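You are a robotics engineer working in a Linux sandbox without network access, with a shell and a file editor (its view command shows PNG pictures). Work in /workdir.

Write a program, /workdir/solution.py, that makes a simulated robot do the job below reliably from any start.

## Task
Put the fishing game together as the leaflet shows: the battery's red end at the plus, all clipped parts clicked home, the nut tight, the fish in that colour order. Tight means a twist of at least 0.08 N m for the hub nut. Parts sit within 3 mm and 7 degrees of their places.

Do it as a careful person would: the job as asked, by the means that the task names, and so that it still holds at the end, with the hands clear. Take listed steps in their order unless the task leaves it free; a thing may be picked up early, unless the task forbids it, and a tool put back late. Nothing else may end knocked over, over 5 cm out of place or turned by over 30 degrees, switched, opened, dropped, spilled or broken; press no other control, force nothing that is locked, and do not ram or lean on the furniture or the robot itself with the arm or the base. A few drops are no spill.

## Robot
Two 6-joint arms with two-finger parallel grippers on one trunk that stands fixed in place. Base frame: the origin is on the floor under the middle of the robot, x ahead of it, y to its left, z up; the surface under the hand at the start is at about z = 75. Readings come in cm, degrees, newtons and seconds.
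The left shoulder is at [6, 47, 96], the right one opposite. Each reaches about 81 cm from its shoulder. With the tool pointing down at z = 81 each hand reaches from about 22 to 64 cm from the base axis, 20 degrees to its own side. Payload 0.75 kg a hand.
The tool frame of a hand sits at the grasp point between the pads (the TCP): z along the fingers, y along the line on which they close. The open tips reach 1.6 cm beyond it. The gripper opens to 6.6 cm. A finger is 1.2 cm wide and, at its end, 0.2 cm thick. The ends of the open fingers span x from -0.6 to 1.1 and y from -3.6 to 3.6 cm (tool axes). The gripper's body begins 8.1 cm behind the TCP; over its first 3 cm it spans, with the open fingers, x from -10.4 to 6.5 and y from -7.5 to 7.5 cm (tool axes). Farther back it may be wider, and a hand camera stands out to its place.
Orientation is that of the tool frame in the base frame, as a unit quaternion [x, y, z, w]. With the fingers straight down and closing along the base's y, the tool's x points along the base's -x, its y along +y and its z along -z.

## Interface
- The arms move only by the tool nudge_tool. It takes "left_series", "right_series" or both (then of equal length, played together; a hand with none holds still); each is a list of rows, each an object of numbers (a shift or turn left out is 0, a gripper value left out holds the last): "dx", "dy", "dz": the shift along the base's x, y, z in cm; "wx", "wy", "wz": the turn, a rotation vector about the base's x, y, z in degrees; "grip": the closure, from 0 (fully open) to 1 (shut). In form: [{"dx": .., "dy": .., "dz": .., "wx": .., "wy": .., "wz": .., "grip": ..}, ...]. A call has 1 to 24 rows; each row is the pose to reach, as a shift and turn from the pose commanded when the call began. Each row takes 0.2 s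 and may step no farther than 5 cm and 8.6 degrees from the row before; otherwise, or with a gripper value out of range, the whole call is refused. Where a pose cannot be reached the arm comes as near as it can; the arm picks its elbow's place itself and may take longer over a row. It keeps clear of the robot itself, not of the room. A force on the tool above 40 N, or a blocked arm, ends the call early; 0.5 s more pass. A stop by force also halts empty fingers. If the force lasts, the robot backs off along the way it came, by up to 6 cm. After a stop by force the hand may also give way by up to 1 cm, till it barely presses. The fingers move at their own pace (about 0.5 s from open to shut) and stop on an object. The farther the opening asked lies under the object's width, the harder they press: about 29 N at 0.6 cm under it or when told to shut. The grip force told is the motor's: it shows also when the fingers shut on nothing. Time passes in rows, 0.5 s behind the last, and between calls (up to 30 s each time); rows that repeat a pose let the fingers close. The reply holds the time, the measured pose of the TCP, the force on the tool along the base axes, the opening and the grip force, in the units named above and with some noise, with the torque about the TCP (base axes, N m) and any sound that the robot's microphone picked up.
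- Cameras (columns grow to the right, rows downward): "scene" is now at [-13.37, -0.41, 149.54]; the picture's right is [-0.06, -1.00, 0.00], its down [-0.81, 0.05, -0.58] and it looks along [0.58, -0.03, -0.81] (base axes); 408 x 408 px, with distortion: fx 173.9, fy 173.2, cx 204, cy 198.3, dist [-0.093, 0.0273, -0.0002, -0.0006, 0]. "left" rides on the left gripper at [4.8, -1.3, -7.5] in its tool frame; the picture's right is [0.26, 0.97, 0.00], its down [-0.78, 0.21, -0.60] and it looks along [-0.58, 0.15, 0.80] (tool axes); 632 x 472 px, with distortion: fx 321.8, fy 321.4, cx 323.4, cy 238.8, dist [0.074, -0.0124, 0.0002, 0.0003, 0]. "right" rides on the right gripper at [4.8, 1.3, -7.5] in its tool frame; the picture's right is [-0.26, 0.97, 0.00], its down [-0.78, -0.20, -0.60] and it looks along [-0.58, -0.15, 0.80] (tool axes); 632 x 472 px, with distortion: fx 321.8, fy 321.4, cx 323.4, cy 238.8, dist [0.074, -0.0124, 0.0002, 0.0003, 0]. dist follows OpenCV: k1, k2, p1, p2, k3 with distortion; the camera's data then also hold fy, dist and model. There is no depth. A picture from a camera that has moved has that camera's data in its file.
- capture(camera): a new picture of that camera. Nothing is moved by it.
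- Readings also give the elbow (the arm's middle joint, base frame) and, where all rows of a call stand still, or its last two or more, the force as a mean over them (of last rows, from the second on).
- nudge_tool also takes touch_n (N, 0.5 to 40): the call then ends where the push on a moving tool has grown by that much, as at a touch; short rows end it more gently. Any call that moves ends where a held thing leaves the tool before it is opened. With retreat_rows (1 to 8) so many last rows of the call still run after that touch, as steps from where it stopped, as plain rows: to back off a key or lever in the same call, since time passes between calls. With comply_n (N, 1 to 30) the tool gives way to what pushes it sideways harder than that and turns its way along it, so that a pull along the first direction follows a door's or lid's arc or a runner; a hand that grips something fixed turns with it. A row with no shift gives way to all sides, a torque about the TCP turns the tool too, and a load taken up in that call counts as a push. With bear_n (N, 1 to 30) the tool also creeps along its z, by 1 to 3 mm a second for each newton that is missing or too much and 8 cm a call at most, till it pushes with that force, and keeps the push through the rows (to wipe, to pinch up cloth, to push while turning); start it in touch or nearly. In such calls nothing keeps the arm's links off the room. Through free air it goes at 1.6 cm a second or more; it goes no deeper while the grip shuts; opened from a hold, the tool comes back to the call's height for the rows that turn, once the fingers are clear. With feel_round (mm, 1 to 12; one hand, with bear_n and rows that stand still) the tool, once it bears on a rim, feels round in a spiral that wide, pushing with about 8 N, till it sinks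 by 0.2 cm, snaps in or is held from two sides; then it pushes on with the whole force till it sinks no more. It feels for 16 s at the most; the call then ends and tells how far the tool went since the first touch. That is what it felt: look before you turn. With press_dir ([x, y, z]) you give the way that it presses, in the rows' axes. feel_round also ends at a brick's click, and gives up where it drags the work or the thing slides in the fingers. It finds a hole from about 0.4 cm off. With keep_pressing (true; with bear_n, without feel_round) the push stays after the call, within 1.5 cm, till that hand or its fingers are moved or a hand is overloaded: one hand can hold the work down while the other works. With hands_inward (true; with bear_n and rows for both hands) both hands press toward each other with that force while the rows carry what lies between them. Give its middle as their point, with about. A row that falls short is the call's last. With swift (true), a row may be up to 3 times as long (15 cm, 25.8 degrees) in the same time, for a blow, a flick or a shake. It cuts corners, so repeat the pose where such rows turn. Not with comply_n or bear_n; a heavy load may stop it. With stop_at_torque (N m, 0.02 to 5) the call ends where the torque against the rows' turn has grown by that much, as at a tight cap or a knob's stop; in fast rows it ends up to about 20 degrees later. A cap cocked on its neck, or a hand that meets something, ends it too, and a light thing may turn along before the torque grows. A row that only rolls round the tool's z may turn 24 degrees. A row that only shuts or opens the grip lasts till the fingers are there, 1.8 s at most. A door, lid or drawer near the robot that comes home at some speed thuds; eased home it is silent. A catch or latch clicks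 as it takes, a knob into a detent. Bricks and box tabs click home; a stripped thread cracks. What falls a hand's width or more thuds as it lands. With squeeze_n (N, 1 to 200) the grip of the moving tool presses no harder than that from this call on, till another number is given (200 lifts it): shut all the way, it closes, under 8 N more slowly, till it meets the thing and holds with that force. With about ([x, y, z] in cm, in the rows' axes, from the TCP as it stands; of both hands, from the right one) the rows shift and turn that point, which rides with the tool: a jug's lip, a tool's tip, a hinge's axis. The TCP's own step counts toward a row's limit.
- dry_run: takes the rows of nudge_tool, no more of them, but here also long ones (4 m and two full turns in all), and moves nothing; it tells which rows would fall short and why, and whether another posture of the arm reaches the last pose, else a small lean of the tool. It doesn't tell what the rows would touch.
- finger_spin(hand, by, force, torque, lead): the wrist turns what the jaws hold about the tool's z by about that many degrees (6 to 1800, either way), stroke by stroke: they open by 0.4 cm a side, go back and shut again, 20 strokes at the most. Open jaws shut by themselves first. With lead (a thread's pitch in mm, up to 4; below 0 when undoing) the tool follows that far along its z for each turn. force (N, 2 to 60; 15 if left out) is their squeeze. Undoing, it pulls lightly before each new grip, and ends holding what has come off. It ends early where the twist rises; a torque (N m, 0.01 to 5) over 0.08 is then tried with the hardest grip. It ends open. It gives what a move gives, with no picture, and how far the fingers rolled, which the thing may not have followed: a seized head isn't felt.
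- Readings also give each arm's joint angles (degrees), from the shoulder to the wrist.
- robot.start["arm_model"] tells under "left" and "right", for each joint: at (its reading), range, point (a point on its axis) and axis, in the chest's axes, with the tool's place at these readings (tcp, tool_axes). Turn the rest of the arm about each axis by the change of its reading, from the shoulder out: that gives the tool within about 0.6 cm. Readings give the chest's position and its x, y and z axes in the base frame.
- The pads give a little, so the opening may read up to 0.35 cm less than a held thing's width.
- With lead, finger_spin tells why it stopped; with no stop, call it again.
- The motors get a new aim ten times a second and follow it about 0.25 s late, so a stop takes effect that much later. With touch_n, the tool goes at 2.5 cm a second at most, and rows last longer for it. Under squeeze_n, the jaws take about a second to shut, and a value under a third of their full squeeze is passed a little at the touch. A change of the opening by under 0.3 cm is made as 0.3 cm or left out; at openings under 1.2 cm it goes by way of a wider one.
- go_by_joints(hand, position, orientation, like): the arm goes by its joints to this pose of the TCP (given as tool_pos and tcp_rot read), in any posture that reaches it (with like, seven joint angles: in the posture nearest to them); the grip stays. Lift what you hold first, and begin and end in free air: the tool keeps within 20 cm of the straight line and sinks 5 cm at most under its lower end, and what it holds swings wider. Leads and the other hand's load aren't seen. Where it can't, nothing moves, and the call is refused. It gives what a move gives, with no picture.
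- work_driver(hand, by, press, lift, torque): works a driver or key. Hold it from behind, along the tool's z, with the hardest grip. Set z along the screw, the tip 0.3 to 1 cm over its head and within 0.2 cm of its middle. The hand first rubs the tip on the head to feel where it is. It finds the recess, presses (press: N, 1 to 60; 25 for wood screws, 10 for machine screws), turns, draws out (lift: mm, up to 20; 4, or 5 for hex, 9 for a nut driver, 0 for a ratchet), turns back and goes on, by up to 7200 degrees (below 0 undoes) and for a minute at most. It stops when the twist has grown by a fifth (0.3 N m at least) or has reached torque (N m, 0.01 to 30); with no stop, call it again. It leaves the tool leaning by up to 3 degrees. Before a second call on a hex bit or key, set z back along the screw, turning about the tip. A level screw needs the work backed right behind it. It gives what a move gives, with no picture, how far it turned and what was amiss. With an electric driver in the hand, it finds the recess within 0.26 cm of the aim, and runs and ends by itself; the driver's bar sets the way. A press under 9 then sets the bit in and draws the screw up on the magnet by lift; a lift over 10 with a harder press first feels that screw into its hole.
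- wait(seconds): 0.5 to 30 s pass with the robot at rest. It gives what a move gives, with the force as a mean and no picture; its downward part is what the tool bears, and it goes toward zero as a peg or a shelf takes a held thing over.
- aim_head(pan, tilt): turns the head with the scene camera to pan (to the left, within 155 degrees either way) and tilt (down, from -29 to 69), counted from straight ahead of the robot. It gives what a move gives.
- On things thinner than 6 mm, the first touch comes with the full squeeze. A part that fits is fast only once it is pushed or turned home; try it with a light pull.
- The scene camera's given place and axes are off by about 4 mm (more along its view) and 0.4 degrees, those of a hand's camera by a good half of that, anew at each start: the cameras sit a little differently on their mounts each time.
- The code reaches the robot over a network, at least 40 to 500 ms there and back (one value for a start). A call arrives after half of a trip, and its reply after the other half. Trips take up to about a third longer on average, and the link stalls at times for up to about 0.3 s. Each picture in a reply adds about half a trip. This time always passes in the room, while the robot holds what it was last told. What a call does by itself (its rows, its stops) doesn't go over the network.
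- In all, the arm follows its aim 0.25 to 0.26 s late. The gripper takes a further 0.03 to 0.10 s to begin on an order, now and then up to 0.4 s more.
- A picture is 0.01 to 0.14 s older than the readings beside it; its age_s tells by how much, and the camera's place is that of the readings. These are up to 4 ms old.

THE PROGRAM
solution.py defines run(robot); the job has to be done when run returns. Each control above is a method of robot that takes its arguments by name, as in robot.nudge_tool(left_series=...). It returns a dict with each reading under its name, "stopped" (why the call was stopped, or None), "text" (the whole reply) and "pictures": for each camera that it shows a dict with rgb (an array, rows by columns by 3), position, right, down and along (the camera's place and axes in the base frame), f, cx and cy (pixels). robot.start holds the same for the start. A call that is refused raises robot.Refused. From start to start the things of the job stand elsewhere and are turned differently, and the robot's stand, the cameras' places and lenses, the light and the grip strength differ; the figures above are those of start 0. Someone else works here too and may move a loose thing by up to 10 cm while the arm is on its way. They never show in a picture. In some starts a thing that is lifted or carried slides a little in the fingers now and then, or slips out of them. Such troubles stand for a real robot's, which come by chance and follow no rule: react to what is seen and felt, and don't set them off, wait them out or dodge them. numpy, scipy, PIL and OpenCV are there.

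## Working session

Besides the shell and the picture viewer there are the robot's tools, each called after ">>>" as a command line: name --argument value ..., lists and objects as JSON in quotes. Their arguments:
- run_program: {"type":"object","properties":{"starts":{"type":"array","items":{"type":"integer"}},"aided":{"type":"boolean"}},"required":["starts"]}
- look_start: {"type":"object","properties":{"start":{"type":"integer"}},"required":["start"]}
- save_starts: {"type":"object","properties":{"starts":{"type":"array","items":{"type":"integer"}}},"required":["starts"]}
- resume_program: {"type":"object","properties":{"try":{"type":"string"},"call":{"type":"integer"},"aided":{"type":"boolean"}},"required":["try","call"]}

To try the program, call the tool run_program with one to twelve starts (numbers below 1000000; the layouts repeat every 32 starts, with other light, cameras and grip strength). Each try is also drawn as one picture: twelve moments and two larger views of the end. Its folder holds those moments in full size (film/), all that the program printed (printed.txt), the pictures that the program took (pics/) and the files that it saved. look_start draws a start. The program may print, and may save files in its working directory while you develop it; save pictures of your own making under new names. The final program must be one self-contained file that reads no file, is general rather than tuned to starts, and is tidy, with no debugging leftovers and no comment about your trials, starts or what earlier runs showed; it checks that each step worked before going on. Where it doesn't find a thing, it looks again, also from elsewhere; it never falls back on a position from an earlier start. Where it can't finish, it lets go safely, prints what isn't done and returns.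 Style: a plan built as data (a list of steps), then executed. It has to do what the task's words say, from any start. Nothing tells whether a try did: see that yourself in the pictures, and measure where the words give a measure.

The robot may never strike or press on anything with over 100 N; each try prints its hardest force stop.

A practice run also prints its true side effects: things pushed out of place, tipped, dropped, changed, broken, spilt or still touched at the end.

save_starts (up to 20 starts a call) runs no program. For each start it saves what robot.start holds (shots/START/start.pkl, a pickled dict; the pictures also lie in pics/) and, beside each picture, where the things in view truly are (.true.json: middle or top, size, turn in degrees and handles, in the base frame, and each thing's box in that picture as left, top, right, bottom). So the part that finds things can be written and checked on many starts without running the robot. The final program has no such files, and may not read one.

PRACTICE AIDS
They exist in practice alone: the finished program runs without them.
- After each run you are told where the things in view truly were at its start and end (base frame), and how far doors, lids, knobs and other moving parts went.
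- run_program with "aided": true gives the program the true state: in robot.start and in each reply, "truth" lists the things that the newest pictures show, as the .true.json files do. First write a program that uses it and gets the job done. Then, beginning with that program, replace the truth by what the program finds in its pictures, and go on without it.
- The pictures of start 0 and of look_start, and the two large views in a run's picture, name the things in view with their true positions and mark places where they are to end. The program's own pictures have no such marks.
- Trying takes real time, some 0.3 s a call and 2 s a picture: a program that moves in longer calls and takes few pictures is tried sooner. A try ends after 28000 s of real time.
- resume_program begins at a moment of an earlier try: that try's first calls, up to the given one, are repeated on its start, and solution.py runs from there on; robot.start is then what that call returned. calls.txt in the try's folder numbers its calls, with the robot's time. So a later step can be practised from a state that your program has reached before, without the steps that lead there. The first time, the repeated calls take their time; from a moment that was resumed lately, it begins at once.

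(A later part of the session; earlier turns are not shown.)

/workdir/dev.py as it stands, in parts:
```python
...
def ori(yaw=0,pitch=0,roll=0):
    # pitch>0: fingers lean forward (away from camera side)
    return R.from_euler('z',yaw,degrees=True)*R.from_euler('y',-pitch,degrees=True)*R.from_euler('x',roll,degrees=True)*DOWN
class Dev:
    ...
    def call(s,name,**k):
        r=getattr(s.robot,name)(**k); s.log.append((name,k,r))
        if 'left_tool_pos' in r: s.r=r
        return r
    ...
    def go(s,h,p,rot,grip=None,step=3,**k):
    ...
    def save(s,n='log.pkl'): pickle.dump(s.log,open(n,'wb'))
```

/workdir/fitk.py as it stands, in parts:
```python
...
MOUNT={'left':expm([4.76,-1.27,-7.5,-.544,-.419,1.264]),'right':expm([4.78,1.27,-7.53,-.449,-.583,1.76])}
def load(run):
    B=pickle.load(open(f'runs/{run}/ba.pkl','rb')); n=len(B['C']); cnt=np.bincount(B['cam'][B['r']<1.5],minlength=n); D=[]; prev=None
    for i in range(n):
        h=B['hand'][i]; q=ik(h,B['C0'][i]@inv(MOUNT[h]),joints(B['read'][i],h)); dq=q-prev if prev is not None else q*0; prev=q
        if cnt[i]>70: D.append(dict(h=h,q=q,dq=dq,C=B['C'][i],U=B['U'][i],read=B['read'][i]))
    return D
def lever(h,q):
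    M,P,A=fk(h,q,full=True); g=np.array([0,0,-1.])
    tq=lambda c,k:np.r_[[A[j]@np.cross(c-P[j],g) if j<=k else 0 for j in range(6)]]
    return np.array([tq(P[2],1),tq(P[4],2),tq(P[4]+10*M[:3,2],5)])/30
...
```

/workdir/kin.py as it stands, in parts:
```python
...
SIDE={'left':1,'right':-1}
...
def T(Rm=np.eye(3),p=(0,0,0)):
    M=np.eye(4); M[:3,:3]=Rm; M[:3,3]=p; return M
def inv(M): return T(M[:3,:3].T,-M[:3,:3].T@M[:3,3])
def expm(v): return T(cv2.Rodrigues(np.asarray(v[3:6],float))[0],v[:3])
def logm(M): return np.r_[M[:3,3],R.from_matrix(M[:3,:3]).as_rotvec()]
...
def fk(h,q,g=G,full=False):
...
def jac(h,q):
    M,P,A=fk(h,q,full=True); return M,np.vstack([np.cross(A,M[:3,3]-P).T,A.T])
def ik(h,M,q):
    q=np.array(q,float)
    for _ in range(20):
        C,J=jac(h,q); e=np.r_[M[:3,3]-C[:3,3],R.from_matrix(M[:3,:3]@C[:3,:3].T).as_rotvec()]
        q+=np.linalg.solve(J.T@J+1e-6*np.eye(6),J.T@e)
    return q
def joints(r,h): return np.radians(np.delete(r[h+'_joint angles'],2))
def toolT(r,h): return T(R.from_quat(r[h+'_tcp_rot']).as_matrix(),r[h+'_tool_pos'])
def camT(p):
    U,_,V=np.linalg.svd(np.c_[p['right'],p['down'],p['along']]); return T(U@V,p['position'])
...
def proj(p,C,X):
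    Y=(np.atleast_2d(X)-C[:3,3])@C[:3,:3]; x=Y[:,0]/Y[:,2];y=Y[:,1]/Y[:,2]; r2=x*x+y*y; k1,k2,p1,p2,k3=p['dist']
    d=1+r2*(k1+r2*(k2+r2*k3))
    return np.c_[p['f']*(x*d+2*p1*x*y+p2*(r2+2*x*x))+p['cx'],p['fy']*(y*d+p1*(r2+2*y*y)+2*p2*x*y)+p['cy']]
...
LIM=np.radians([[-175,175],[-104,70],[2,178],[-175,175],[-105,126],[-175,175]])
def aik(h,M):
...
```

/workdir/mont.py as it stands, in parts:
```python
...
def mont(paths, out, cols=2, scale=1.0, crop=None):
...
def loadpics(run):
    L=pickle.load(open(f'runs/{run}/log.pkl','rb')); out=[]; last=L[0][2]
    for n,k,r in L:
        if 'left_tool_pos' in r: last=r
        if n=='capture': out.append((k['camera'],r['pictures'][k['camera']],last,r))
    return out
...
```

```bash
cd /workdir
cat > kba.py <<'E'
import sys,pickle
from fitk import *
def camof(h,p,r,x):
    q=ik(h,camT(p)@inv(MOUNT[h]),joints(r,h)); return fk(h,q+x[:6])@MOUNT[h]@expm(x[6:12])
def skew(v):
    z=np.zeros(len(v)); return np.stack([np.c_[z,-v[:,2],v[:,1]],np.c_[v[:,2],z,-v[:,0]],np.c_[-v[:,1],v[:,0],z]],1)
if __name__=='__main__':
  for run in sys.argv[1:]:
    B=pickle.load(open(f'runs/{run}/ba.pkl','rb')); n=len(B['C']); H=B['hand']
    Q=[ik(H[i],B['C0'][i]@inv(MOUNT[H[i]]),joints(B['read'][i],H[i])) for i in range(n)]
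    def cams(x): return np.array([fk(h,q+x[o:o+6])@MOUNT[h]@expm(x[o+6:o+12]) for h,q in zip(H,Q) for o in [0 if h=='left' else 12]])
    ok=B['r']<1.5; cam,pt,ray=B['cam'][ok],B['pt'][ok],B['ray'][ok]; X=B['X'].copy(); m=len(X); x=np.zeros(24)
    sig=np.tile([.02]*3+[.05]*3+[.2]*3+[.004]*3,2)
    for it,s in enumerate([50,30,10,5,2,1,1,.7,.7,.7,.7,.7]):
        C=cams(x); JC=np.zeros((n,6,24))
        for k in range(24):
            Ck=cams(x+1e-5*np.eye(24)[k]); JC[:,:,k]=[logm(inv(a)@b)/1e-5 for a,b in zip(C,Ck)]
        Y=np.einsum('nji,nj->ni',C[cam,:3,:3],X[pt]-C[cam,:3,3]); z=np.maximum(Y[:,2],2); e=(Y[:,:2]/z[:,None]-ray[:,:2])*322
        r=np.linalg.norm(e,axis=1); w=1/(1+(r/s)**2)*(Y[:,2]>2)
        Dp=np.zeros((len(z),2,3)); Dp[:,0,0]=Dp[:,1,1]=322/z; Dp[:,:,2]=-322*Y[:,:2]/z[:,None]**2
        Jc=np.concatenate([-Dp,Dp@skew(Y)],2)@JC[cam]*w[:,None,None]; Jp=Dp@C[cam,:3,:3].transpose(0,2,1)*w[:,None,None]; e=e*w[:,None]
        V=np.zeros((m,3,3))+.01*np.eye(3);gp=np.zeros((m,3));W=np.zeros((m,24,3))
        np.add.at(V,pt,Jp.transpose(0,2,1)@Jp);np.add.at(gp,pt,np.einsum('nij,ni->nj',Jp,e));np.add.at(W,pt,Jc.transpose(0,2,1)@Jp)
        Jf=Jc.reshape(-1,24); Vi=np.linalg.inv(V); S=Jf.T@Jf+np.diag(1/sig**2)-np.einsum('mij,mkj->ik',W@Vi,W); g=Jf.T@e.ravel()+x/sig**2-np.einsum('mij,mj->i',W@Vi,gp)
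        d=-np.linalg.solve(S,g); x+=d; X-=np.einsum('mij,mj->mi',Vi,gp+np.einsum('mij,i->mj',W,d))
    u=np.array([57.3]*6+[1]*3+[57.3]*3)
    print(run,np.median(r),(r<1.5).mean()); print(x.reshape(2,12)*u); print(np.sqrt(np.diag(np.linalg.inv(S))).reshape(2,12)*u)
    good=np.bincount(pt[r<1],minlength=m)>=6; hh,b=np.histogram(X[good,2],np.arange(74,80,.02)); print('z peaks',[(round(b[i]+.01,2),int(hh[i])) for i in np.argsort(-hh)[:12]])
    pickle.dump({'left':x[:12],'right':x[12:]},open(f'runs/{run}/cal.pkl','wb'))
E
export OMP_NUM_THREADS=1 OPENBLAS_NUM_THREADS=1; time python3 kba.py 006_start0 006_start10 006_start12 | sed 's/np.float64//g'
```

```text
006_start0 0.34264980744282797 0.972863077875011
[[-0.83  0.27  0.04  3.54 -0.92 -0.97 -0.09 -0.16 -0.39  0.03 -0.05 -0.01]
 [-0.05  0.52  0.25 -1.33  0.73 -3.19 -0.2   0.06  0.18 -0.03 -0.08 -0.05]]
[[0.01 0.02 0.02 0.01 0.02 0.23 0.02 0.01 0.01 0.01 0.14 0.18]
 [0.01 0.02 0.02 0.01 0.02 0.23 0.02 0.01 0.01 0.01 0.14 0.18]]
z peaks [((78.15), 43), ((78.13), 28), ((78.09), 15), ((78.21), 13), ((78.19), 11), ((78.25), 11), ((77.03), 11), ((78.17), 10), ((74.61), 10), ((77.01), 10), ((76.29), 10), ((78.11), 10)]
006_start10 0.3149534398080183 0.9869705439690389
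[[-0.46 -0.35 -0.22  0.56  0.44 -1.47 -0.01 -0.07 -0.06 -0.04 -0.05 -0.03]
 [ 0.09 -0.37 -0.08  0.45 -0.94  3.62  0.08  0.16  0.72 -0.06 -0.02 -0.  ]]
[[0.02 0.03 0.02 0.01 0.02 0.23 0.02 0.01 0.01 0.01 0.14 0.18]
 [0.03 0.04 0.03 0.01 0.02 0.23 0.02 0.01 0.01 0.02 0.14 0.18]]
z peaks [((78.59), 31), ((78.61), 30), ((78.57), 16), ((78.55), 14), ((79.65), 11), ((75.31), 10), ((77.89), 10), ((79.91), 9), ((78.75), 9), ((78.91), 9), ((77.29), 9), ((77.99), 9)]
006_start12 0.3358942204017349 0.9817408403226454
[[-0.74 -0.06 -0.01  2.92 -0.3  -3.47  0.05 -0.05 -0.24 -0.13  0.14  0.13]
 [-0.94 -0.12  0.49  1.43  0.22 -1.64  0.1  -0.06 -0.62 -0.06 -0.08 -0.09]]
[[0.01 0.02 0.02 0.01 0.02 0.23 0.02 0.01 0.01 0.01 0.14 0.18]
 [0.02 0.03 0.02 0.01 0.02 0.23 0.02 0.01 0.01 0.01 0.14 0.18]]
z peaks [((78.27), 31), ((78.29), 31), ((78.25), 17), ((77.23), 13), ((77.25), 12), ((78.31), 12), ((77.05), 12), ((76.33), 12), ((78.45), 11), ((77.31), 11), ((78.13), 10), ((74.85), 10)]
real	0m15.133s
user	0m14.902s
sys	0m0.094s
```

```bash
cd /workdir; cat > ortho.py <<'E'
from kba import *; from mont import *
MK=cv2.imread('/workdir/v/mask.png',0); MK={'left':MK[:,:632],'right':MK[:,632:]}
def views(run,cal=None):
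    x=pickle.load(open(f'runs/{cal or run}/cal.pkl','rb')); return [(h,p,camof(h,p,r,x[h])) for h,p,r,_ in loadpics(run)]
def ortho(V,z,x0,x1,y0,y1,res,best=25,pct=60):
    xs=np.arange(x1,x0,-res); ys=np.arange(y1,y0,-res); X,Y=np.meshgrid(xs,ys,indexing='ij'); W=np.c_[X.ravel(),Y.ravel(),np.full(X.size,z)]
    c=np.array([(x0+x1)/2,(y0+y1)/2,z]); L=[]
    for h,p,C in V:
        u=proj(p,C,c)[0]; d=c-C[:3,3]
        if d@C[:3,2]>0 and 0<u[0]<631 and 0<u[1]<471 and MK[h][int(u[1]),int(u[0])]: L.append((np.linalg.norm(d)**2/abs(d[2]),h,p,C))
    S=[]
    for _,h,p,C in sorted(L,key=lambda a:a[0])[:best]:
        u=proj(p,C,W).reshape(*X.shape,2).astype(np.float32); a=cv2.remap(p['rgb'],u,None,cv2.INTER_CUBIC).astype(np.float32); a[cv2.remap(MK[h],u,None,0)==0]=np.nan; S.append(a)
    S=np.sort(np.array(S),0); n=np.isfinite(S).sum(0,keepdims=True)
    return np.nan_to_num(np.take_along_axis(S,((n-1).clip(0)*pct/100).astype(int),0)[0]).clip(0,255).astype(np.uint8)
def ticks(im,x0,x1,y0,y1,res,step=1):
    im=im.copy()
    for x in np.arange(np.ceil(x0),x1,step):
        r=int(round((x1-x)/res)); cv2.line(im,(0,r),(8,r),(255,255,255)); cv2.putText(im,f'{x:g}',(10,r+4),0,.35,(255,255,0))
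        for y in np.arange(np.ceil(y0),y1,step): cv2.circle(im,(int(round((y1-y)/res)),r),1,(255,255,0),-1)
    for y in np.arange(np.ceil(y0),y1,step): cv2.putText(im,f'{y:g}',(int(round((y1-y)/res))-8,12),0,.35,(255,255,0))
    return im
E
python3 -c "
from ortho import *
P=loadpics('006_start0'); S={}
for x in P:
    for t in x[3]['truth']: S[t['name']]=t
for k in S: 
    if k in('game base','hub nut') or 'size' not in S[k] or 'fish' not in k: print(S[k])
V=views('006_start0')
a=(22,58,-44,32,.045); Image.fromarray(ticks(ortho(V,78.15,*a,best=60),*a,step=2)).save('v/a.png')
"
```

```text
{'name': 'pond turntable', 'centre': [45.3, 20.5, 77.8], 'size': [15.8, 15.8, 2.8], 'yaw': -90.0, 'tilt': 0, 'foot_top_z': [76.4, 79.2]}
{'name': 'game battery', 'centre': [31.3, 20.0, 77.6], 'size': [1.4, 5.0, 1.4], 'yaw': -90.0, 'tilt': 0, 'foot_top_z': [76.9, 78.3]}
{'name': 'geared motor', 'centre': [49.4, -41.7, 76.7], 'size': [4.0, 2.2, 2.7], 'yaw': 105.0, 'tilt': 140, 'foot_top_z': [74.3, 79.0]}
{'name': 'motor housing', 'centre': [37.5, -34.0, 77.4], 'size': [8.5, 5.9, 2.0], 'yaw': -90.0, 'tilt': 0, 'foot_top_z': [76.4, 78.4]}
{'name': 'game base', 'centre': [41.3, -5.0, 79.5], 'size': [27.0, 20.8, 6.2], 'yaw': -90.0, 'tilt': 0, 'foot_top_z': [76.4, 82.6]}
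{'name': 'hub nut', 'centre': [24.8, 1.2, 76.3], 'size': [2.6, 2.6, 1.4], 'yaw': -85.0, 'tilt': 90, 'foot_top_z': [74.7, 77.9]}
{'name': 'drive cog', 'centre': [29.7, 33.1, 75.6], 'size': [2.3, 2.3, 1.2], 'yaw': 120.0, 'tilt': 0, 'foot_top_z': [75.0, 76.2]}
{'name': 'artificial plant', 'centre': [63.3, -11.6, 78.1], 'size': [11.4, 7.5, 11.4], 'yaw': -129.0, 'tilt': 88, 'foot_top_z': [72.7, 83.4]}
{'name': 'plush flower', 'centre': [64.2, -24.9, 76.8], 'corners': [[70.0, -25.5, 76.9], [65.1, -19.3, 76.9], [59.4, -26.8, 76.8], [64.6, -30.2, 76.5]], 'top_z': 78.6}
```

View /workdir/v/a.png

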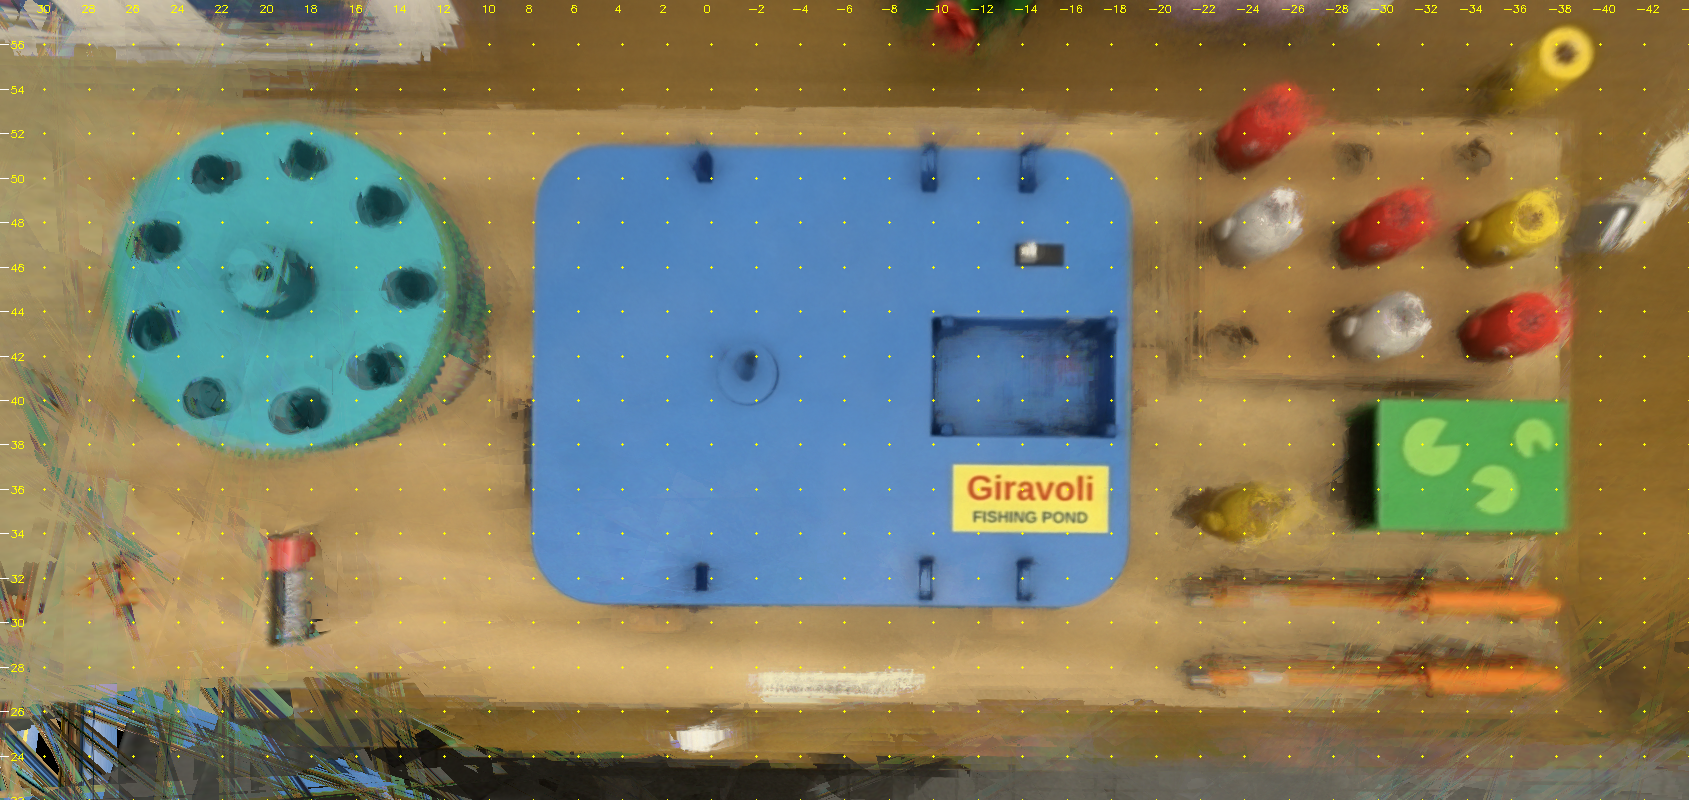

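```bash
cd /workdir; cat > an1.py <<'E'
from fitk import *
for run in ['006_start0','006_start10']:
  L=pickle.load(open(f'runs/{run}/log.pkl','rb'))
  for h in SIDE:
    cmd=toolT(L[0][2],h); qp=aik(h,cmd); rows=[]; qr=qp
    for i,(n,k,r) in enumerate(L):
        if n=='nudge_tool' and h+'_series' in k:
            w=k[h+'_series'][-1]; cmd=T(R.from_rotvec([w['wx'],w['wy'],w['wz']],degrees=True).as_matrix()@cmd[:3,:3],cmd[:3,3]+[w['dx'],w['dy'],w['dz']])
            qc=aik(h,cmd)
            if qc is None or i+1>=len(L) or L[i+1][0]!='capture': continue
            q=aik(h,camT(L[i+1][2]['pictures'][h])@inv(MOUNT[h]))
            if q is None: continue
            rows.append(np.r_[np.degrees(q-qc),np.degrees(qc-qp),lever(h,q).sum(0),np.degrees(joints(r,h)-q),toolT(r,h)[:3,3]-cmd[:3,3]]); qp=qc
    A=np.array(rows); print(run,h,'pos err mean',A[:,24:].mean(0),'sd',A[:,24:].std(0),'joint-cam sd',A[:,18:24].std(0))
    for j in range(6):
        e,d=A[:,j],A[:,6+j]; print('  j',j,'pos dir %.2f+-%.2f'%(np.median(e[d>1.5]),e[d>1.5].std()),'neg dir %.2f+-%.2f'%(np.median(e[d<-1.5]),e[d<-1.5].std()))
E
python3 an1.py
```

```text
006_start0 left pos err mean [-0.1   0.02  0.04] sd [0.18 0.22 0.39] joint-cam sd [0.04 0.09 0.17 0.08 0.13 0.09]
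  j 0 pos dir -0.45+-0.41 neg dir 0.00+-0.39
  j 1 pos dir -0.11+-1.06 neg dir 1.09+-0.67
  j 2 pos dir -1.04+-0.89 neg dir -0.61+-1.77
  j 3 pos dir 0.57+-1.12 neg dir 1.25+-0.89
  j 4 pos dir 1.07+-1.40 neg dir 1.17+-1.16
  j 5 pos dir -0.37+-0.89 neg dir 0.12+-0.96
006_start0 right pos err mean [-0.12 -0.13 -0.43] sd [0.2  0.24 0.38] joint-cam sd [0.04 0.12 0.22 0.1  0.14 0.13]
  j 0 pos dir -0.08+-0.42 neg dir 0.40+-0.44
  j 1 pos dir -0.39+-0.92 neg dir 1.10+-0.62
  j 2 pos dir -0.44+-0.88 neg dir 0.05+-1.54
  j 3 pos dir -1.11+-1.16 neg dir -0.83+-1.05
  j 4 pos dir 0.71+-1.26 neg dir 0.50+-0.89
  j 5 pos dir 0.04+-0.77 neg dir 0.48+-0.77
006_start10 left pos err mean [-0.2   0.16  0.24] sd [0.21 0.22 0.4 ] joint-cam sd [0.04 0.12 0.23 0.13 0.18 0.11]
  j 0 pos dir -0.79+-0.26 neg dir -0.44+-0.24
  j 1 pos dir -0.72+-0.73 neg dir 0.79+-0.63
  j 2 pos dir -1.32+-0.96 neg dir 0.11+-1.14
  j 3 pos dir 1.35+-0.54 neg dir 1.68+-0.53
  j 4 pos dir 1.26+-1.12 neg dir 1.89+-1.26
  j 5 pos dir -1.64+-0.72 neg dir -0.90+-0.61
006_start10 right pos err mean [-0.15 -0.09 -0.31] sd [0.23 0.22 0.28] joint-cam sd [0.04 0.1  0.16 0.12 0.13 0.13]
  j 0 pos dir -0.79+-0.33 neg dir -0.28+-0.34
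  j 1 pos dir 0.05+-0.44 neg dir 1.19+-0.54
  j 2 pos dir -0.71+-0.53 neg dir 0.06+-0.67
  j 3 pos dir 0.74+-0.78 neg dir 1.06+-0.80
  j 4 pos dir 0.68+-0.86 neg dir 1.14+-0.74
  j 5 pos dir -1.09+-0.75 neg dir -0.29+-0.63
```

```bash
cd /workdir; cat > solution.py <<'E'
import sys,os,time
sys.path.insert(0,'/workdir')
import numpy as np
from kin import *
from dev import Dev,ori
def run(robot):
    D=Dev(robot); h='right'
    def N(rows,**k): return D.call('nudge_tool',right_series=rows,**k)
    D.go('left',(25,45,102),ori(0))
    D.go(h,(40,-12,86),ori(30,10))
    for t in (.5,.5,.5,1,1,2,4,8): D.call('wait',seconds=t)
    for ax in 'xyz':
        for s in (1,-1,):
            for i in range(10): N([{'d'+ax:.1*s}])
    for i in range(6): N([{}])
    for i in range(4): N([dict(dx=.3,dz=.3),dict(dx=-.3,dz=-.3),dict(dx=.15,dz=.15),dict(dx=-.15,dz=-.15),{},{}])
    for i in range(4): N([dict(dz=-1)]*1);
    for i in range(4): N([dict(dz=1)]*5);
    D.save()
E
```

```text
(no output)
```

>>> run_program --starts '[0]'

```text
start 0: the program ran to its end; ended at 98 s after 88 calls; force stops 0; side effects: none; picture: runs/007_start0/film.png
truly, at the start (base frame, cm): pond turntable middle [45.3, 20.5, 77.8], turned -90.0 degrees; red fish middle [47.9, -29.6, 78.1], turned -90.0 degrees; yellow fish middle [35.1, -23.4, 78.1], turned -68.0 degrees; white fish middle [61.1, -31.3, 76.7], turned -10.0 degrees; red fish middle [43.5, -35.2, 78.1], turned -90.0 degrees; yellow fish middle [47.9, -35.2, 78.1], turned -90.0 degrees; white fish middle [43.5, -29.6, 78.1], turned -90.0 degrees; red fish middle [52.3, -24.0, 78.1], turned -90.0 degrees; yellow fish middle [56.2, -38.1, 76.7], turned 159.0 degrees; white fish middle [47.9, -24.0, 78.1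], turned -90.0 degrees; game battery middle [31.3, 20.0, 77.6], turned -90.0 degrees; geared motor middle [49.4, -41.7, 76.7], turned 105.0 degrees; drive cog middle [29.7, 33.1, 75.6], turned 120.0 degrees; motor housing middle [37.5, -34.0, 77.4], turned -90.0 degrees; fishing rod middle [31.3, -30.0, 77.5], turned -90.0 degrees; fishing rod middle [27.7, -30.0, 77.5], turned -90.0 degrees
truly, at the end (base frame, cm): pond turntable middle [45.3, 20.5, 77.8], turned -90.0 degrees; red fish middle [47.9, -29.6, 78.1], turned -90.0 degrees; yellow fish middle [35.1, -23.4, 78.1], turned -68.0 degrees; white fish middle [61.1, -31.3, 76.7], turned -10.0 degrees; red fish middle [43.5, -35.2, 78.1], turned -90.0 degrees; yellow fish middle [47.9, -35.2, 78.1], turned -90.0 degrees; white fish middle [43.5, -29.6, 78.1], turned -90.0 degrees; red fish middle [52.3, -24.0, 78.1], turned -90.0 degrees; white fish middle [47.9, -24.0, 78.1], turned -90.0 degrees; game battery middle [31.3, 20.0, 77.6], turned -90.0 degrees; geared motor middle [49.4, -41.7, 76.7], turned 105.0 degrees; drive cog middle [29.7, 33.1, 75.6], turned 120.0 degrees; motor housing middle [37.5, -34.0, 77.4], turned -90.0 degrees; fishing rod middle [31.3, -30.0, 77.5], turned -90.0 degrees; fishing rod middle [27.7, -30.0, 77.5], turned -90.0 degrees; fishing game job board middle [40.5, -5.0, 76.3], turned -90.0 degrees
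```

```bash
cd /workdir; cat > an2.py <<'E'
from fitk import *
import glob
run=sorted(glob.glob('runs/*_start0'))[-1]; print(run)
L=pickle.load(open(f'{run}/log.pkl','rb')); h='right'; c=np.zeros(3); p0=np.array([40,-12,86.])
import matplotlib
E
python3 -c "import matplotlib" ; cat > an2.py <<'E'
from fitk import *
import glob
run=sorted(glob.glob('runs/*_start0'))[-1]; print(run)
L=pickle.load(open(f'{run}/log.pkl','rb')); h='right'; c=np.zeros(3); p0=np.array([40,-12,86.])
for i,(n,k,r) in enumerate(L[2:]):
    if n=='nudge_tool' and i: w=k['right_series'][-1]; c+=[w.get('d'+a,0) for a in 'xyz']
    if 8<i<69 and i%2: continue
    print(i,n[:4],r['time'],c,np.array(r[h+'_tool_pos'])-p0,np.delete(r[h+'_joint angles'],2),r[h+'_force'])
E
python3 an2.py | tr -s ' '
```

```text
runs/007_start0
0 nudg 6.0 [0. 0. 0.] [-0.45 -0.51 -0.02] [47. 26.3 92.8 -3.7 51.5 19.5] [-6.2, -7.1, 1.2]
1 wait 7.1 [0. 0. 0.] [-0.4 -0.45 -0.04] [47. 26.4 92.7 -3.8 51.4 19.5] [-5.1, -6.1, 1.0]
2 wait 8.2 [0. 0. 0.] [-0.39 -0.43 -0.03] [47. 26.4 92.7 -3.8 51.4 19.5] [-4.4, -5.7, 0.1]
3 wait 9.2 [0. 0. 0.] [-0.38 -0.42 -0.03] [47. 26.4 92.7 -3.8 51.4 19.5] [-4.8, -5.3, 1.5]
4 wait 10.8 [0. 0. 0.] [-0.36 -0.39 -0.03] [47. 26.4 92.6 -3.8 51.4 19.5] [-4.1, -4.4, 1.1]
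5 wait 12.4 [0. 0. 0.] [-0.35 -0.37 -0.02] [47. 26.5 92.6 -3.8 51.4 19.5] [-3.9, -4.5, -0.2]
6 wait 15.0 [0. 0. 0.] [-0.33 -0.34 -0.02] [47. 26.5 92.5 -3.8 51.4 19.5] [-3.5, -3.5, 0.3]
7 wait 19.6 [0. 0. 0.] [-0.33 -0.34 -0.01] [47.1 26.5 92.5 -3.8 51.4 19.5] [-2.2, -2.2, 0.2]
8 wait 28.2 [0. 0. 0.] [-0.32 -0.29 -0.03] [47.1 26.6 92.4 -3.8 51.3 19.4] [-3.2, -2.0, 1.5]
10 nudg 29.8 [0.2 0. 0. ] [-0.27 -0.24 -0.05] [47.1 26.7 92.2 -3.8 51.5 19.3] [-4.1, -3.3, 0.2]
12 nudg 31.4 [0.4 0. 0. ] [-0.13 -0.18 -0.1 ] [47. 26.9 91.9 -3.8 51.5 18.9] [-6.3, -5.4, 1.0]
14 nudg 33.0 [0.6 0. 0. ] [-0.03 -0.21 -0.08] [46.9 27.1 91.7 -3.8 51.6 18.8] [-6.7, -5.7, 1.0]
16 nudg 34.6 [0.8 0. 0. ] [ 0.15 -0.29 -0.15] [46.7 27.3 91.5 -3.7 51.6 18.5] [-6.4, -5.8, 0.4]
18 nudg 36.2 [1. 0. 0.] [ 0.43 -0.23 -0.09] [46.5 27.5 90.9 -3.7 51.9 18.2] [-5.5, -5.9, 1.6]
20 nudg 37.8 [0.8 0. 0. ] [ 0.48 -0.21 -0.08] [46.4 27.6 90.8 -3.7 51.9 18.2] [-2.6, -2.3, 1.2]
22 nudg 39.4 [0.6 0. 0. ] [ 0.51 -0.2 -0.08] [46.4 27.6 90.8 -3.7 51.9 18.2] [1.6, 1.9, 2.0]
24 nudg 41.0 [0.4 0. 0. ] [ 0.43 -0.27 -0.23] [46.4 27.6 91. -3.7 51.6 18.3] [4.2, 2.6, 0.1]
26 nudg 42.6 [0.2 0. 0. ] [ 0.24 -0.42 -0.46] [46.5 27.6 91.6 -3.7 51.5 18.5] [6.4, 4.5, -0.3]
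28 nudg 44.2 [0. 0. 0.] [ 0.08 -0.48 -0.64] [46.6 27.6 91.9 -3.7 51.3 18.6] [6.7, 4.4, -2.1]
30 nudg 46.0 [0. 0.2 0. ] [-0.02 -0.39 -0.59] [46.7 27.6 91.9 -3.8 51.3 18.8] [3.0, 2.9, -1.6]
32 nudg 47.6 [0. 0.4 0. ] [-0.21 -0.32 -0.61] [47. 27.5 91.9 -3.8 51.5 19.1] [-2.1, -2.9, -1.5]
34 nudg 49.2 [0. 0.6 0. ] [-0.2 -0.14 -0.5 ] [47.1 27.5 91.7 -3.8 51.5 19.2] [-3.4, -5.0, -1.9]
36 nudg 50.8 [0. 0.8 0. ] [-0.13 0.12 -0.24] [47.3 27.5 91.2 -3.9 51.8 19.4] [-3.8, -5.7, -0.9]
38 nudg 52.4 [0. 1. 0.] [-0.13 0.36 -0.21] [47.5 27.8 90.7 -3.9 51.9 19.7] [-5.6, -6.8, 0.1]
40 nudg 54.0 [0. 0.8 0. ] [-0.12 0.39 -0.2 ] [47.5 27.8 90.7 -3.9 51.9 19.7] [-0.7, -1.4, 1.1]
42 nudg 55.6 [0. 0.6 0. ] [-0.08 0.4 -0.21] [47.5 27.8 90.7 -3.9 51.8 19.7] [1.7, 3.1, 1.2]
44 nudg 57.2 [0. 0.4 0. ] [-0.22 0.26 -0.44] [47.5 27.8 91.2 -3.9 51.6 19.7] [4.4, 5.8, 0.6]
46 nudg 58.8 [0. 0.2 0. ] [-0.33 0.14 -0.58] [47.5 27.8 91.5 -3.9 51.5 19.6] [3.8, 4.6, -1.9]
48 nudg 60.4 [0. 0. 0.] [-0.39 0.05 -0.69] [47.4 27.7 91.8 -3.9 51.3 19.5] [4.9, 6.7, -1.9]
50 nudg 62.0 [0. 0. 0.2] [-0.44 -0.15 -0.73] [47.3 27.7 91.9 -3.6 51.6 19. ] [4.9, 5.9, -3.2]
52 nudg 63.6 [0. 0. 0.4] [-0.42 -0.15 -0.58] [47.3 27.5 91.9 -3.6 51.7 19. ] [5.2, 6.5, -2.4]
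54 nudg 65.2 [0. 0. 0.6] [-0.49 -0.22 -0.54] [47.2 27.4 91.9 -3.6 52. 19. ] [2.5, 4.5, -3.5]
56 nudg 66.8 [0. 0. 0.8] [-0.53 -0.3 -0.33] [47.2 27.2 91.9 -3.6 52.4 18.9] [1.5, 3.1, -3.3]
58 nudg 68.5 [0. 0. 1.] [-0.59 -0.38 -0.26] [47.2 27. 91.9 -3.6 52.8 18.9] [0.2, 1.4, -3.7]
60 nudg 70.1 [0. 0. 0.8] [-0.53 -0.31 -0.18] [47.2 27. 91.8 -3.6 52.6 18.9] [3.7, 3.9, -3.7]
62 nudg 71.7 [0. 0. 0.6] [-0.48 -0.26 -0.14] [47.2 27. 91.8 -3.6 52.5 18.9] [0.8, 1.7, -2.2]
64 nudg 73.3 [0. 0. 0.4] [-0.42 -0.22 -0.11] [47.2 27. 91.8 -3.6 52.3 18.9] [-0.4, 0.3, -2.6]
66 nudg 74.9 [0. 0. 0.2] [-0.32 -0.12 -0.11] [47.2 27. 91.8 -3.6 51.9 18.9] [0.0, 1.4, -0.2]
68 nudg 76.5 [0. 0. 0.] [-0.26 -0.07 -0.14] [47.2 27. 91.9 -3.6 51.4 18.9] [1.1, 2.2, 1.8]
69 nudg 77.3 [0. 0. 0.] [-0.26 -0.07 -0.15] [47.2 27. 92. -3.6 51.4 18.9] [1.5, 1.6, 0.7]
70 nudg 78.1 [0. 0. 0.] [-0.26 -0.08 -0.16] [47.2 27. 92. -3.6 51.4 18.9] [1.4, 0.9, 1.1]
71 nudg 78.9 [0. 0. 0.] [-0.27 -0.09 -0.14] [47.1 27. 92. -3.6 51.4 18.9] [-0.1, 1.4, 1.0]
72 nudg 79.7 [0. 0. 0.] [-0.27 -0.09 -0.14] [47.1 27. 92. -3.6 51.4 18.9] [-0.2, 1.7, 1.4]
73 nudg 80.5 [0. 0. 0.] [-0.27 -0.1 -0.15] [47.1 27. 92. -3.6 51.4 18.9] [0.3, 0.5, 0.2]
74 nudg 81.3 [0. 0. 0.] [-0.27 -0.11 -0.16] [47.1 27. 92. -3.6 51.4 18.9] [1.8, 0.8, 1.0]
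75 nudg 83.1 [0. 0. 0.] [-0.32 -0.17 -0.28] [47.1 27. 92.2 -3.6 51.3 18.9] [-0.6, 0.6, 0.3]
76 nudg 84.9 [0. 0. 0.] [-0.3 -0.17 -0.29] [47.1 27. 92.3 -3.6 51.1 18.8] [1.7, 1.7, 0.4]
77 nudg 86.7 [0. 0. 0.] [-0.36 -0.23 -0.3 ] [47.1 27. 92.3 -3.6 51.3 18.8] [-0.2, -1.0, -0.3]
78 nudg 88.5 [0. 0. 0.] [-0.34 -0.22 -0.28] [47.1 27. 92.2 -3.6 51.3 18.8] [-1.9, -0.4, 0.1]
79 nudg 89.3 [ 0. 0. -1.] [-0.16 -0.01 -0.7 ] [47.1 27.4 92.5 -3.6 49.8 18.8] [0.8, 0.3, 3.2]
80 nudg 90.1 [ 0. 0. -2.] [-0.17 -0.02 -1.73] [47.1 28.4 93.1 -3.6 48.3 18.8] [1.2, 1.0, 3.0]
81 nudg 90.9 [ 0. 0. -3.] [-0.19 -0.03 -2.71] [47.1 29.3 93.6 -3.7 46.8 18.8] [-0.3, 1.2, 3.2]
82 nudg 91.7 [ 0. 0. -4.] [-0.27 -0.09 -3.69] [47.1 30.2 94.3 -3.8 45.3 18.8] [0.8, 0.6, 2.8]
83 nudg 93.3 [ 0. 0. -3.] [-0.54 -0.47 -3.76] [47.1 30.2 94.3 -3.8 46.7 18.8] [-1.5, -1.5, -2.8]
84 nudg 94.9 [ 0. 0. -2.] [-0.67 -0.62 -3.28] [47. 29.7 94. -3.8 48.1 18.8] [0.0, 0.3, -6.0]
85 nudg 96.5 [ 0. 0. -1.] [-0.6 -0.6 -2.21] [47. 28.7 93.4 -3.7 49.7 18.8] [0.3, 0.5, -5.0]
86 nudg 98.1 [0. 0. 0.] [-0.55 -0.58 -1.17] [47. 27.8 92.7 -3.6 51.3 18.8] [1.0, 2.3, -4.3]Traceback (most recent call last):
  File "<string>", line 1, in <module>
    import matplotlib
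ModuleNotFoundError: No module named 'matplotlib'
```

```bash
cd /workdir; cat > solution.py <<'E'
import sys,os,time,pickle
sys.path.insert(0,'/workdir')
import numpy as np
from kin import *
from dev import Dev,ori
def run(robot):
    rng=np.random.default_rng(int(robot.start['left_tool_pos'][0]*100)); log=[]
    cmd={}
    for h in SIDE:
        cmd[h]=T(ori(-20*SIDE[h],10).as_matrix(),[40,25*SIDE[h],95])
        t=time.time(); r=robot.go_by_joints(hand=h,position=list(cmd[h][:3,3]),orientation=list(R.from_matrix(cmd[h][:3,:3]).as_quat())); print(r['time'],r[h+'_tool_pos'],r[h+'_tcp_rot'],time.time()-t)
    x={h:np.array([40,25*SIDE[h],95,-20*SIDE[h],10,0.]) for h in SIDE}
    t=time.time()
    for it in range(260):
        rows={}; sc=rng.choice([.05,.15,.4,1,3,6]); new={}
        for h in SIDE:
            s=SIDE[h]
            while 1:
                y=x[h]+rng.normal(0,1,6)*[1,1,.6,4,2,1.5]*sc
                if not(25<y[0]<53 and 13<y[1]*s<42 and 87<y[2]<97 and abs(y[3])<100 and -20<y[4]<40 and abs(y[5])<25): continue
                M=T(ori(*y[3:]).as_matrix(),y[:3]); q=aik(h,M)
                if q is None or (q<LIM[:,0]+.25).any() or (q>LIM[:,1]-.2).any() or q[4]<.5 or abs(q[3])>1 or q[2]<.5: continue
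                break
            x[h]=y; new[h]=M; rows[h]=np.r_[M[:3,3]-cmd[h][:3,3],R.from_matrix(M[:3,:3]@cmd[h][:3,:3].T).as_rotvec(degrees=True)]
        n=int(max(max(np.linalg.norm(v[:3])/2.5,np.linalg.norm(v[3:])/6) for v in rows.values()))+1
        r=robot.nudge_tool(**{h+'_series':[dict(zip(['dx','dy','dz','wx','wy','wz'],map(float,rows[h]*min(1,k/n)))) for k in range(1,n+3)] for h in SIDE})
        cmd=new; r.pop('pictures'); c=None
        if it%20==0:
            r2=robot.wait(seconds=6); c=(r2,{h:robot.capture(camera=h)['pictures'][h] for h in SIDE})
            for p in c[1].values(): p.pop('rgb')
        log.append((dict(cmd),r,c))
        if r['stopped']: print(it,r['stopped'])
    print(time.time()-t); pickle.dump(log,open('log.pkl','wb'))
E
```

```text
(no output)
```

>>> run_program --starts '[0,10]'

```text
start 0: the program ran to its end; ended at 464 s after 301 calls; force stops 0; side effects: none; picture: runs/008_start0/film.png
truly, at the start (base frame, cm): pond turntable middle [45.3, 20.5, 77.8], turned -90.0 degrees; red fish middle [47.9, -29.6, 78.1], turned -90.0 degrees; yellow fish middle [35.1, -23.4, 78.1], turned -68.0 degrees; white fish middle [61.1, -31.3, 76.7], turned -10.0 degrees; red fish middle [43.5, -35.2, 78.1], turned -90.0 degrees; yellow fish middle [47.9, -35.2, 78.1], turned -90.0 degrees; white fish middle [43.5, -29.6, 78.1], turned -90.0 degrees; red fish middle [52.3, -24.0, 78.1], turned -90.0 degrees; yellow fish middle [56.2, -38.1, 76.7], turned 159.0 degrees; white fish middle [47.9, -24.0, 78.1], turned -90.0 degrees; game battery middle [31.3, 20.0, 77.6], turned -90.0 degrees; geared motor middle [49.4, -41.7, 76.7], turned 105.0 degrees; drive cog middle [29.7, 33.1, 75.6], turned 120.0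 degrees; motor housing middle [37.5, -34.0, 77.4], turned -90.0 degrees; fishing rod middle [31.3, -30.0, 77.5], turned -90.0 degrees; fishing rod middle [27.7, -30.0, 77.5], turned -90.0 degrees
truly, at the end (base frame, cm): pond turntable middle [45.3, 20.5, 77.8], turned -90.0 degrees; red fish middle [47.9, -29.6, 78.1], turned -90.0 degrees; yellow fish middle [35.1, -23.4, 78.1], turned -68.0 degrees; white fish middle [61.1, -31.3, 76.7], turned -10.0 degrees; red fish middle [43.5, -35.2, 78.1], turned -90.0 degrees; white fish middle [43.5, -29.6, 78.1], turned -90.0 degrees; red fish middle [52.3, -24.0, 78.1], turned -90.0 degrees; white fish middle [47.9, -24.0, 78.1], turned -90.0 degrees; game battery middle [31.3, 20.0, 77.6], turned -90.0 degrees; geared motor middle [49.4, -41.7, 76.7], turned 105.0 degrees; drive cog middle [29.7, 33.1, 75.6], turned 120.0 degrees; motor housing middle [37.5, -34.0, 77.4], turned -90.0 degrees; fishing rod middle [31.3, -30.0, 77.5], turned -90.0 degrees; fishing rod middle [27.7, -30.0, 77.5], turned -90.0 degrees; fishing game job board middle [40.5, -5.0, 76.3], turned -90.0 degrees; game base middle [41.3, -5.0, 79.5], turned -90.0 degrees
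1.7 [39.84, 24.9, 93.88] [0.172, 0.983, -0.009, 0.07] 0.9288029670715332
3.1 [39.96, -25.23, 94.5] [-0.169, 0.982, 0.013, 0.08] 0.6954247951507568
313.57919812202454

start 10: the program ran to its end; ended at 520 s after 301 calls; force stops 0; side effects: none; picture: runs/008_start10/film.png
truly, at the start (base frame, cm): pond turntable middle [40.3, 20.5, 77.8], turned -90.0 degrees; red fish middle [42.9, -29.6, 78.1], turned -90.0 degrees; yellow fish middle [38.5, -24.0, 78.1], turned -90.0 degrees; white fish middle [47.3, -29.6, 78.1], turned -90.0 degrees; red fish middle [38.5, -35.2, 78.1], turned -90.0 degrees; yellow fish middle [42.9, -35.2, 78.1], turned -90.0 degrees; white fish middle [38.5, -29.6, 78.1], turned -90.0 degrees; red fish middle [47.3, -24.0, 78.1], turned -90.0 degrees; yellow fish middle [55.8, -37.2, 76.7], turned 167.0 degrees; white fish middle [42.9, -24.0, 78.1], turned -90.0 degrees; game battery middle [26.3, 20.0, 77.6], turned -90.0 degrees; geared motor middle [43.5, -43.8, 76.3], turned 178.0 degrees; drive cog middle [22.6, 27.7, 77.0], turned -131.0 degrees; motor housing middle [32.5, -34.0, 77.4], turned -90.0 degrees; hub nut middle [28.6, 12.6, 77.1], turned -124.0 degrees; fishing rod middle [26.3, -30.0, 77.5], turned -90.0 degrees
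truly, at the end (base frame, cm): pond turntable middle [40.3, 20.5, 77.8], turned -90.0 degrees; red fish middle [42.9, -29.6, 78.1], turned -90.0 degrees; yellow fish middle [38.5, -24.0, 78.1], turned -90.0 degrees; white fish middle [47.3, -29.6, 78.1], turned -90.0 degrees; red fish middle [38.5, -35.2, 78.1], turned -90.0 degrees; yellow fish middle [42.9, -35.2, 78.1], turned -90.0 degrees; white fish middle [38.5, -29.6, 78.1], turned -90.0 degrees; red fish middle [47.3, -24.0, 78.1], turned -90.0 degrees; yellow fish middle [55.8, -37.2, 76.7], turned 167.0 degrees; white fish middle [42.9, -24.0, 78.1], turned -90.0 degrees; game battery middle [26.3, 20.0, 77.6], turned -90.0 degrees; geared motor middle [43.5, -43.8, 76.3], turned 178.0 degrees; drive cog middle [22.6, 27.7, 77.0], turned -131.0 degrees; motor housing middle [32.5, -34.0, 77.4], turned -90.0 degrees; hub nut middle [28.6, 12.6, 77.1], turned -124.0 degrees; fishing rod middle [26.3, -30.0, 77.5], turned -90.0 degrees
2.1 [39.82, 24.92, 93.85] [0.171, 0.982, -0.01, 0.073] 1.386739730834961
3.8 [39.93, -25.21, 94.75] [-0.166, 0.983, 0.013, 0.079] 0.7445931434631348
351.85723209381104
```

```bash
cd /workdir; cat > an3.py <<'E'
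from fitk import *
for run in ['008_start0','008_start10']:
  L=pickle.load(open(f'runs/{run}/log.pkl','rb'))
  for h in SIDE:
    X=np.array([logm(inv(toolT(c[0],h))@camT(c[1][h])) for _,_,c in L if c]); print(run,h,'cam-tool',X.mean(0)[:3],X.std(0)[:3]*10)
    qc=np.array([aik(h,c[h]) for c,r,_ in L]); q=np.array([aik(h,toolT(r,h)) for c,r,_ in L])
    tau=np.array([jac(h,a)[1].T@np.r_[np.array(r[h+'_force'])/100,r[h+'_torque']] for a,(c,r,_) in zip(q,L)]); LV=np.array([lever(h,a) for a in q])
    e=np.degrees(qc-q); dq=np.degrees(np.diff(q,axis=0,prepend=q[:1]))
    for j in range(6):
        A=np.c_[tau[:,j],LV[:,:,j],np.ones(len(q))]; k=np.linalg.lstsq(A,e[:,j],rcond=1e-4)[0]
        mv=np.abs(dq[:,j])>.6; B=np.c_[np.sign(dq[:,j]),np.sign(dq[:,j])*np.abs(LV[:,:,j].sum(1)),LV[:,:,j].sum(1),np.ones(len(q))][mv]; k2=np.linalg.lstsq(B,e[mv,j],rcond=1e-4)[0]
        print('  j',j,'e~tau,grav,1',k,'res %.2f'%np.std(A@k-e[:,j]),' e~sgn,sgn*g,g,1',k2,'res %.2f'%np.std(B@k2-e[mv,j]),'g %.2f'%LV[:,:,j].sum(1).mean())
E
python3 an3.py | tr -s ' '
```

```text
008_start0 left cam-tool [ 4.81 -1.29 -7.5 ] [0.26 0.27 0.18]
 j 0 e~tau,grav,1 [-0.15 0. 0. 0. -0.06] res 0.21 e~sgn,sgn*g,g,1 [ 0.19 0. 0. -0.05] res 0.12 g 0.00
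 j 1 e~tau,grav,1 [-0. -0.84 2.11 -1.48 -1.21] res 0.56 e~sgn,sgn*g,g,1 [ 0.07 0.18 -0.18 -0.14] res 0.19 g 3.14
 j 2 e~tau,grav,1 [-0.18 -0. -1.88 0.5 0.45] res 0.24 e~sgn,sgn*g,g,1 [ 0.47 -0.02 -0.43 -0.07] res 0.24 g 1.70
 j 3 e~tau,grav,1 [ 0.14 0. 0. -1.62 0.03] res 0.17 e~sgn,sgn*g,g,1 [ 0.05 0.49 -1.45 0.02] res 0.15 g 0.08
 j 4 e~tau,grav,1 [ 0.05 -0. 0. -1.14 0.06] res 0.22 e~sgn,sgn*g,g,1 [ 0.1 0.13 -0.84 0.1 ] res 0.21 g -0.07
 j 5 e~tau,grav,1 [-3.21 0. 0. 0. -0.05] res 0.22 e~sgn,sgn*g,g,1 [ 0.32 0. -0. -0.06] res 0.23 g -0.00
008_start0 right cam-tool [ 4.79 1.2 -7.56] [0.35 0.27 0.18]
 j 0 e~tau,grav,1 [-0.42 0. 0. 0. -0.15] res 0.29 e~sgn,sgn*g,g,1 [ 0.32 0. 0. -0.14] res 0.16 g 0.00
 j 1 e~tau,grav,1 [ 0.01 0.59 0.46 -1.22 -0.09] res 0.41 e~sgn,sgn*g,g,1 [-0.12 0.23 -0.21 -0.24] res 0.17 g 2.41
 j 2 e~tau,grav,1 [-0.19 0. 0.31 -0.62 -0.23] res 0.22 e~sgn,sgn*g,g,1 [ 0.23 0.1 -0.23 -0.14] res 0.19 g 1.66
 j 3 e~tau,grav,1 [ 0.03 -0. 0. -1.01 0.04] res 0.20 e~sgn,sgn*g,g,1 [ 0.08 0.47 -0.96 0.04] res 0.18 g -0.03
 j 4 e~tau,grav,1 [ 0.02 -0. 0. -1.4 0.06] res 0.21 e~sgn,sgn*g,g,1 [ 0.08 -0.13 -1.16 0.09] res 0.19 g -0.03
 j 5 e~tau,grav,1 [-2.76 0. 0. -0. -0.18] res 0.29 e~sgn,sgn*g,g,1 [ 0.28 0. -0. -0.18] res 0.26 g 0.00
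008_start10 left cam-tool [ 4.75 -1.3 -7.49] [0.34 0.22 0.23]
 j 0 e~tau,grav,1 [-0.1 0. 0. 0. 0.02] res 0.23 e~sgn,sgn*g,g,1 [0.21 0. 0. 0.02] res 0.12 g 0.00
 j 1 e~tau,grav,1 [-0.21 -3.15 2.41 -0.23 -2.36] res 0.56 e~sgn,sgn*g,g,1 [ 0.19 0.15 -0.34 0.17] res 0.13 g 3.21
 j 2 e~tau,grav,1 [-0.18 0. -0.26 -0.76 0.34] res 0.21 e~sgn,sgn*g,g,1 [ 0.41 0.01 -0.65 0.58] res 0.22 g 1.80
 j 3 e~tau,grav,1 [ 0.12 -0. 0. -1.4 0.01] res 0.18 e~sgn,sgn*g,g,1 [ 0.08 -0. -1.28 0.01] res 0.18 g 0.06
 j 4 e~tau,grav,1 [ 0.03 0. 0. -0.92 0.03] res 0.22 e~sgn,sgn*g,g,1 [ 0.12 -0.74 -1. 0.04] res 0.21 g -0.01
 j 5 e~tau,grav,1 [-3.26 0. 0. -0. 0.07] res 0.26 e~sgn,sgn*g,g,1 [0.27 0. 0. 0.1 ] res 0.24 g -0.00
008_start10 right cam-tool [ 4.72 1.28 -7.54] [0.18 0.47 0.29]
 j 0 e~tau,grav,1 [-0.38 0. 0. 0. -0.06] res 0.26 e~sgn,sgn*g,g,1 [ 0.29 0. 0. -0.06] res 0.17 g 0.00
 j 1 e~tau,grav,1 [ 0.24 -0.18 1.19 -2.31 0.45] res 0.46 e~sgn,sgn*g,g,1 [-0.07 0.21 -0.27 -0.1 ] res 0.19 g 2.43
 j 2 e~tau,grav,1 [-0.19 -0. -0.71 -0.06 0.18] res 0.21 e~sgn,sgn*g,g,1 [ 0.1 0.19 -0.19 -0.18] res 0.22 g 1.72
 j 3 e~tau,grav,1 [ 0.13 -0. 0. -1.4 -0.05] res 0.23 e~sgn,sgn*g,g,1 [ 0.15 -0.17 -1.19 -0.07] res 0.22 g 0.02
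 j 4 e~tau,grav,1 [ 0.04 -0. 0. -1.34 0.01] res 0.21 e~sgn,sgn*g,g,1 [ 0.02 1.02 -1.36 0.02] res 0.21 g -0.03
 j 5 e~tau,grav,1 [-3.13 0. 0. 0. -0.02] res 0.30 e~sgn,sgn*g,g,1 [ 0.35 -0. -0. -0.02] res 0.31 g 0.00
```

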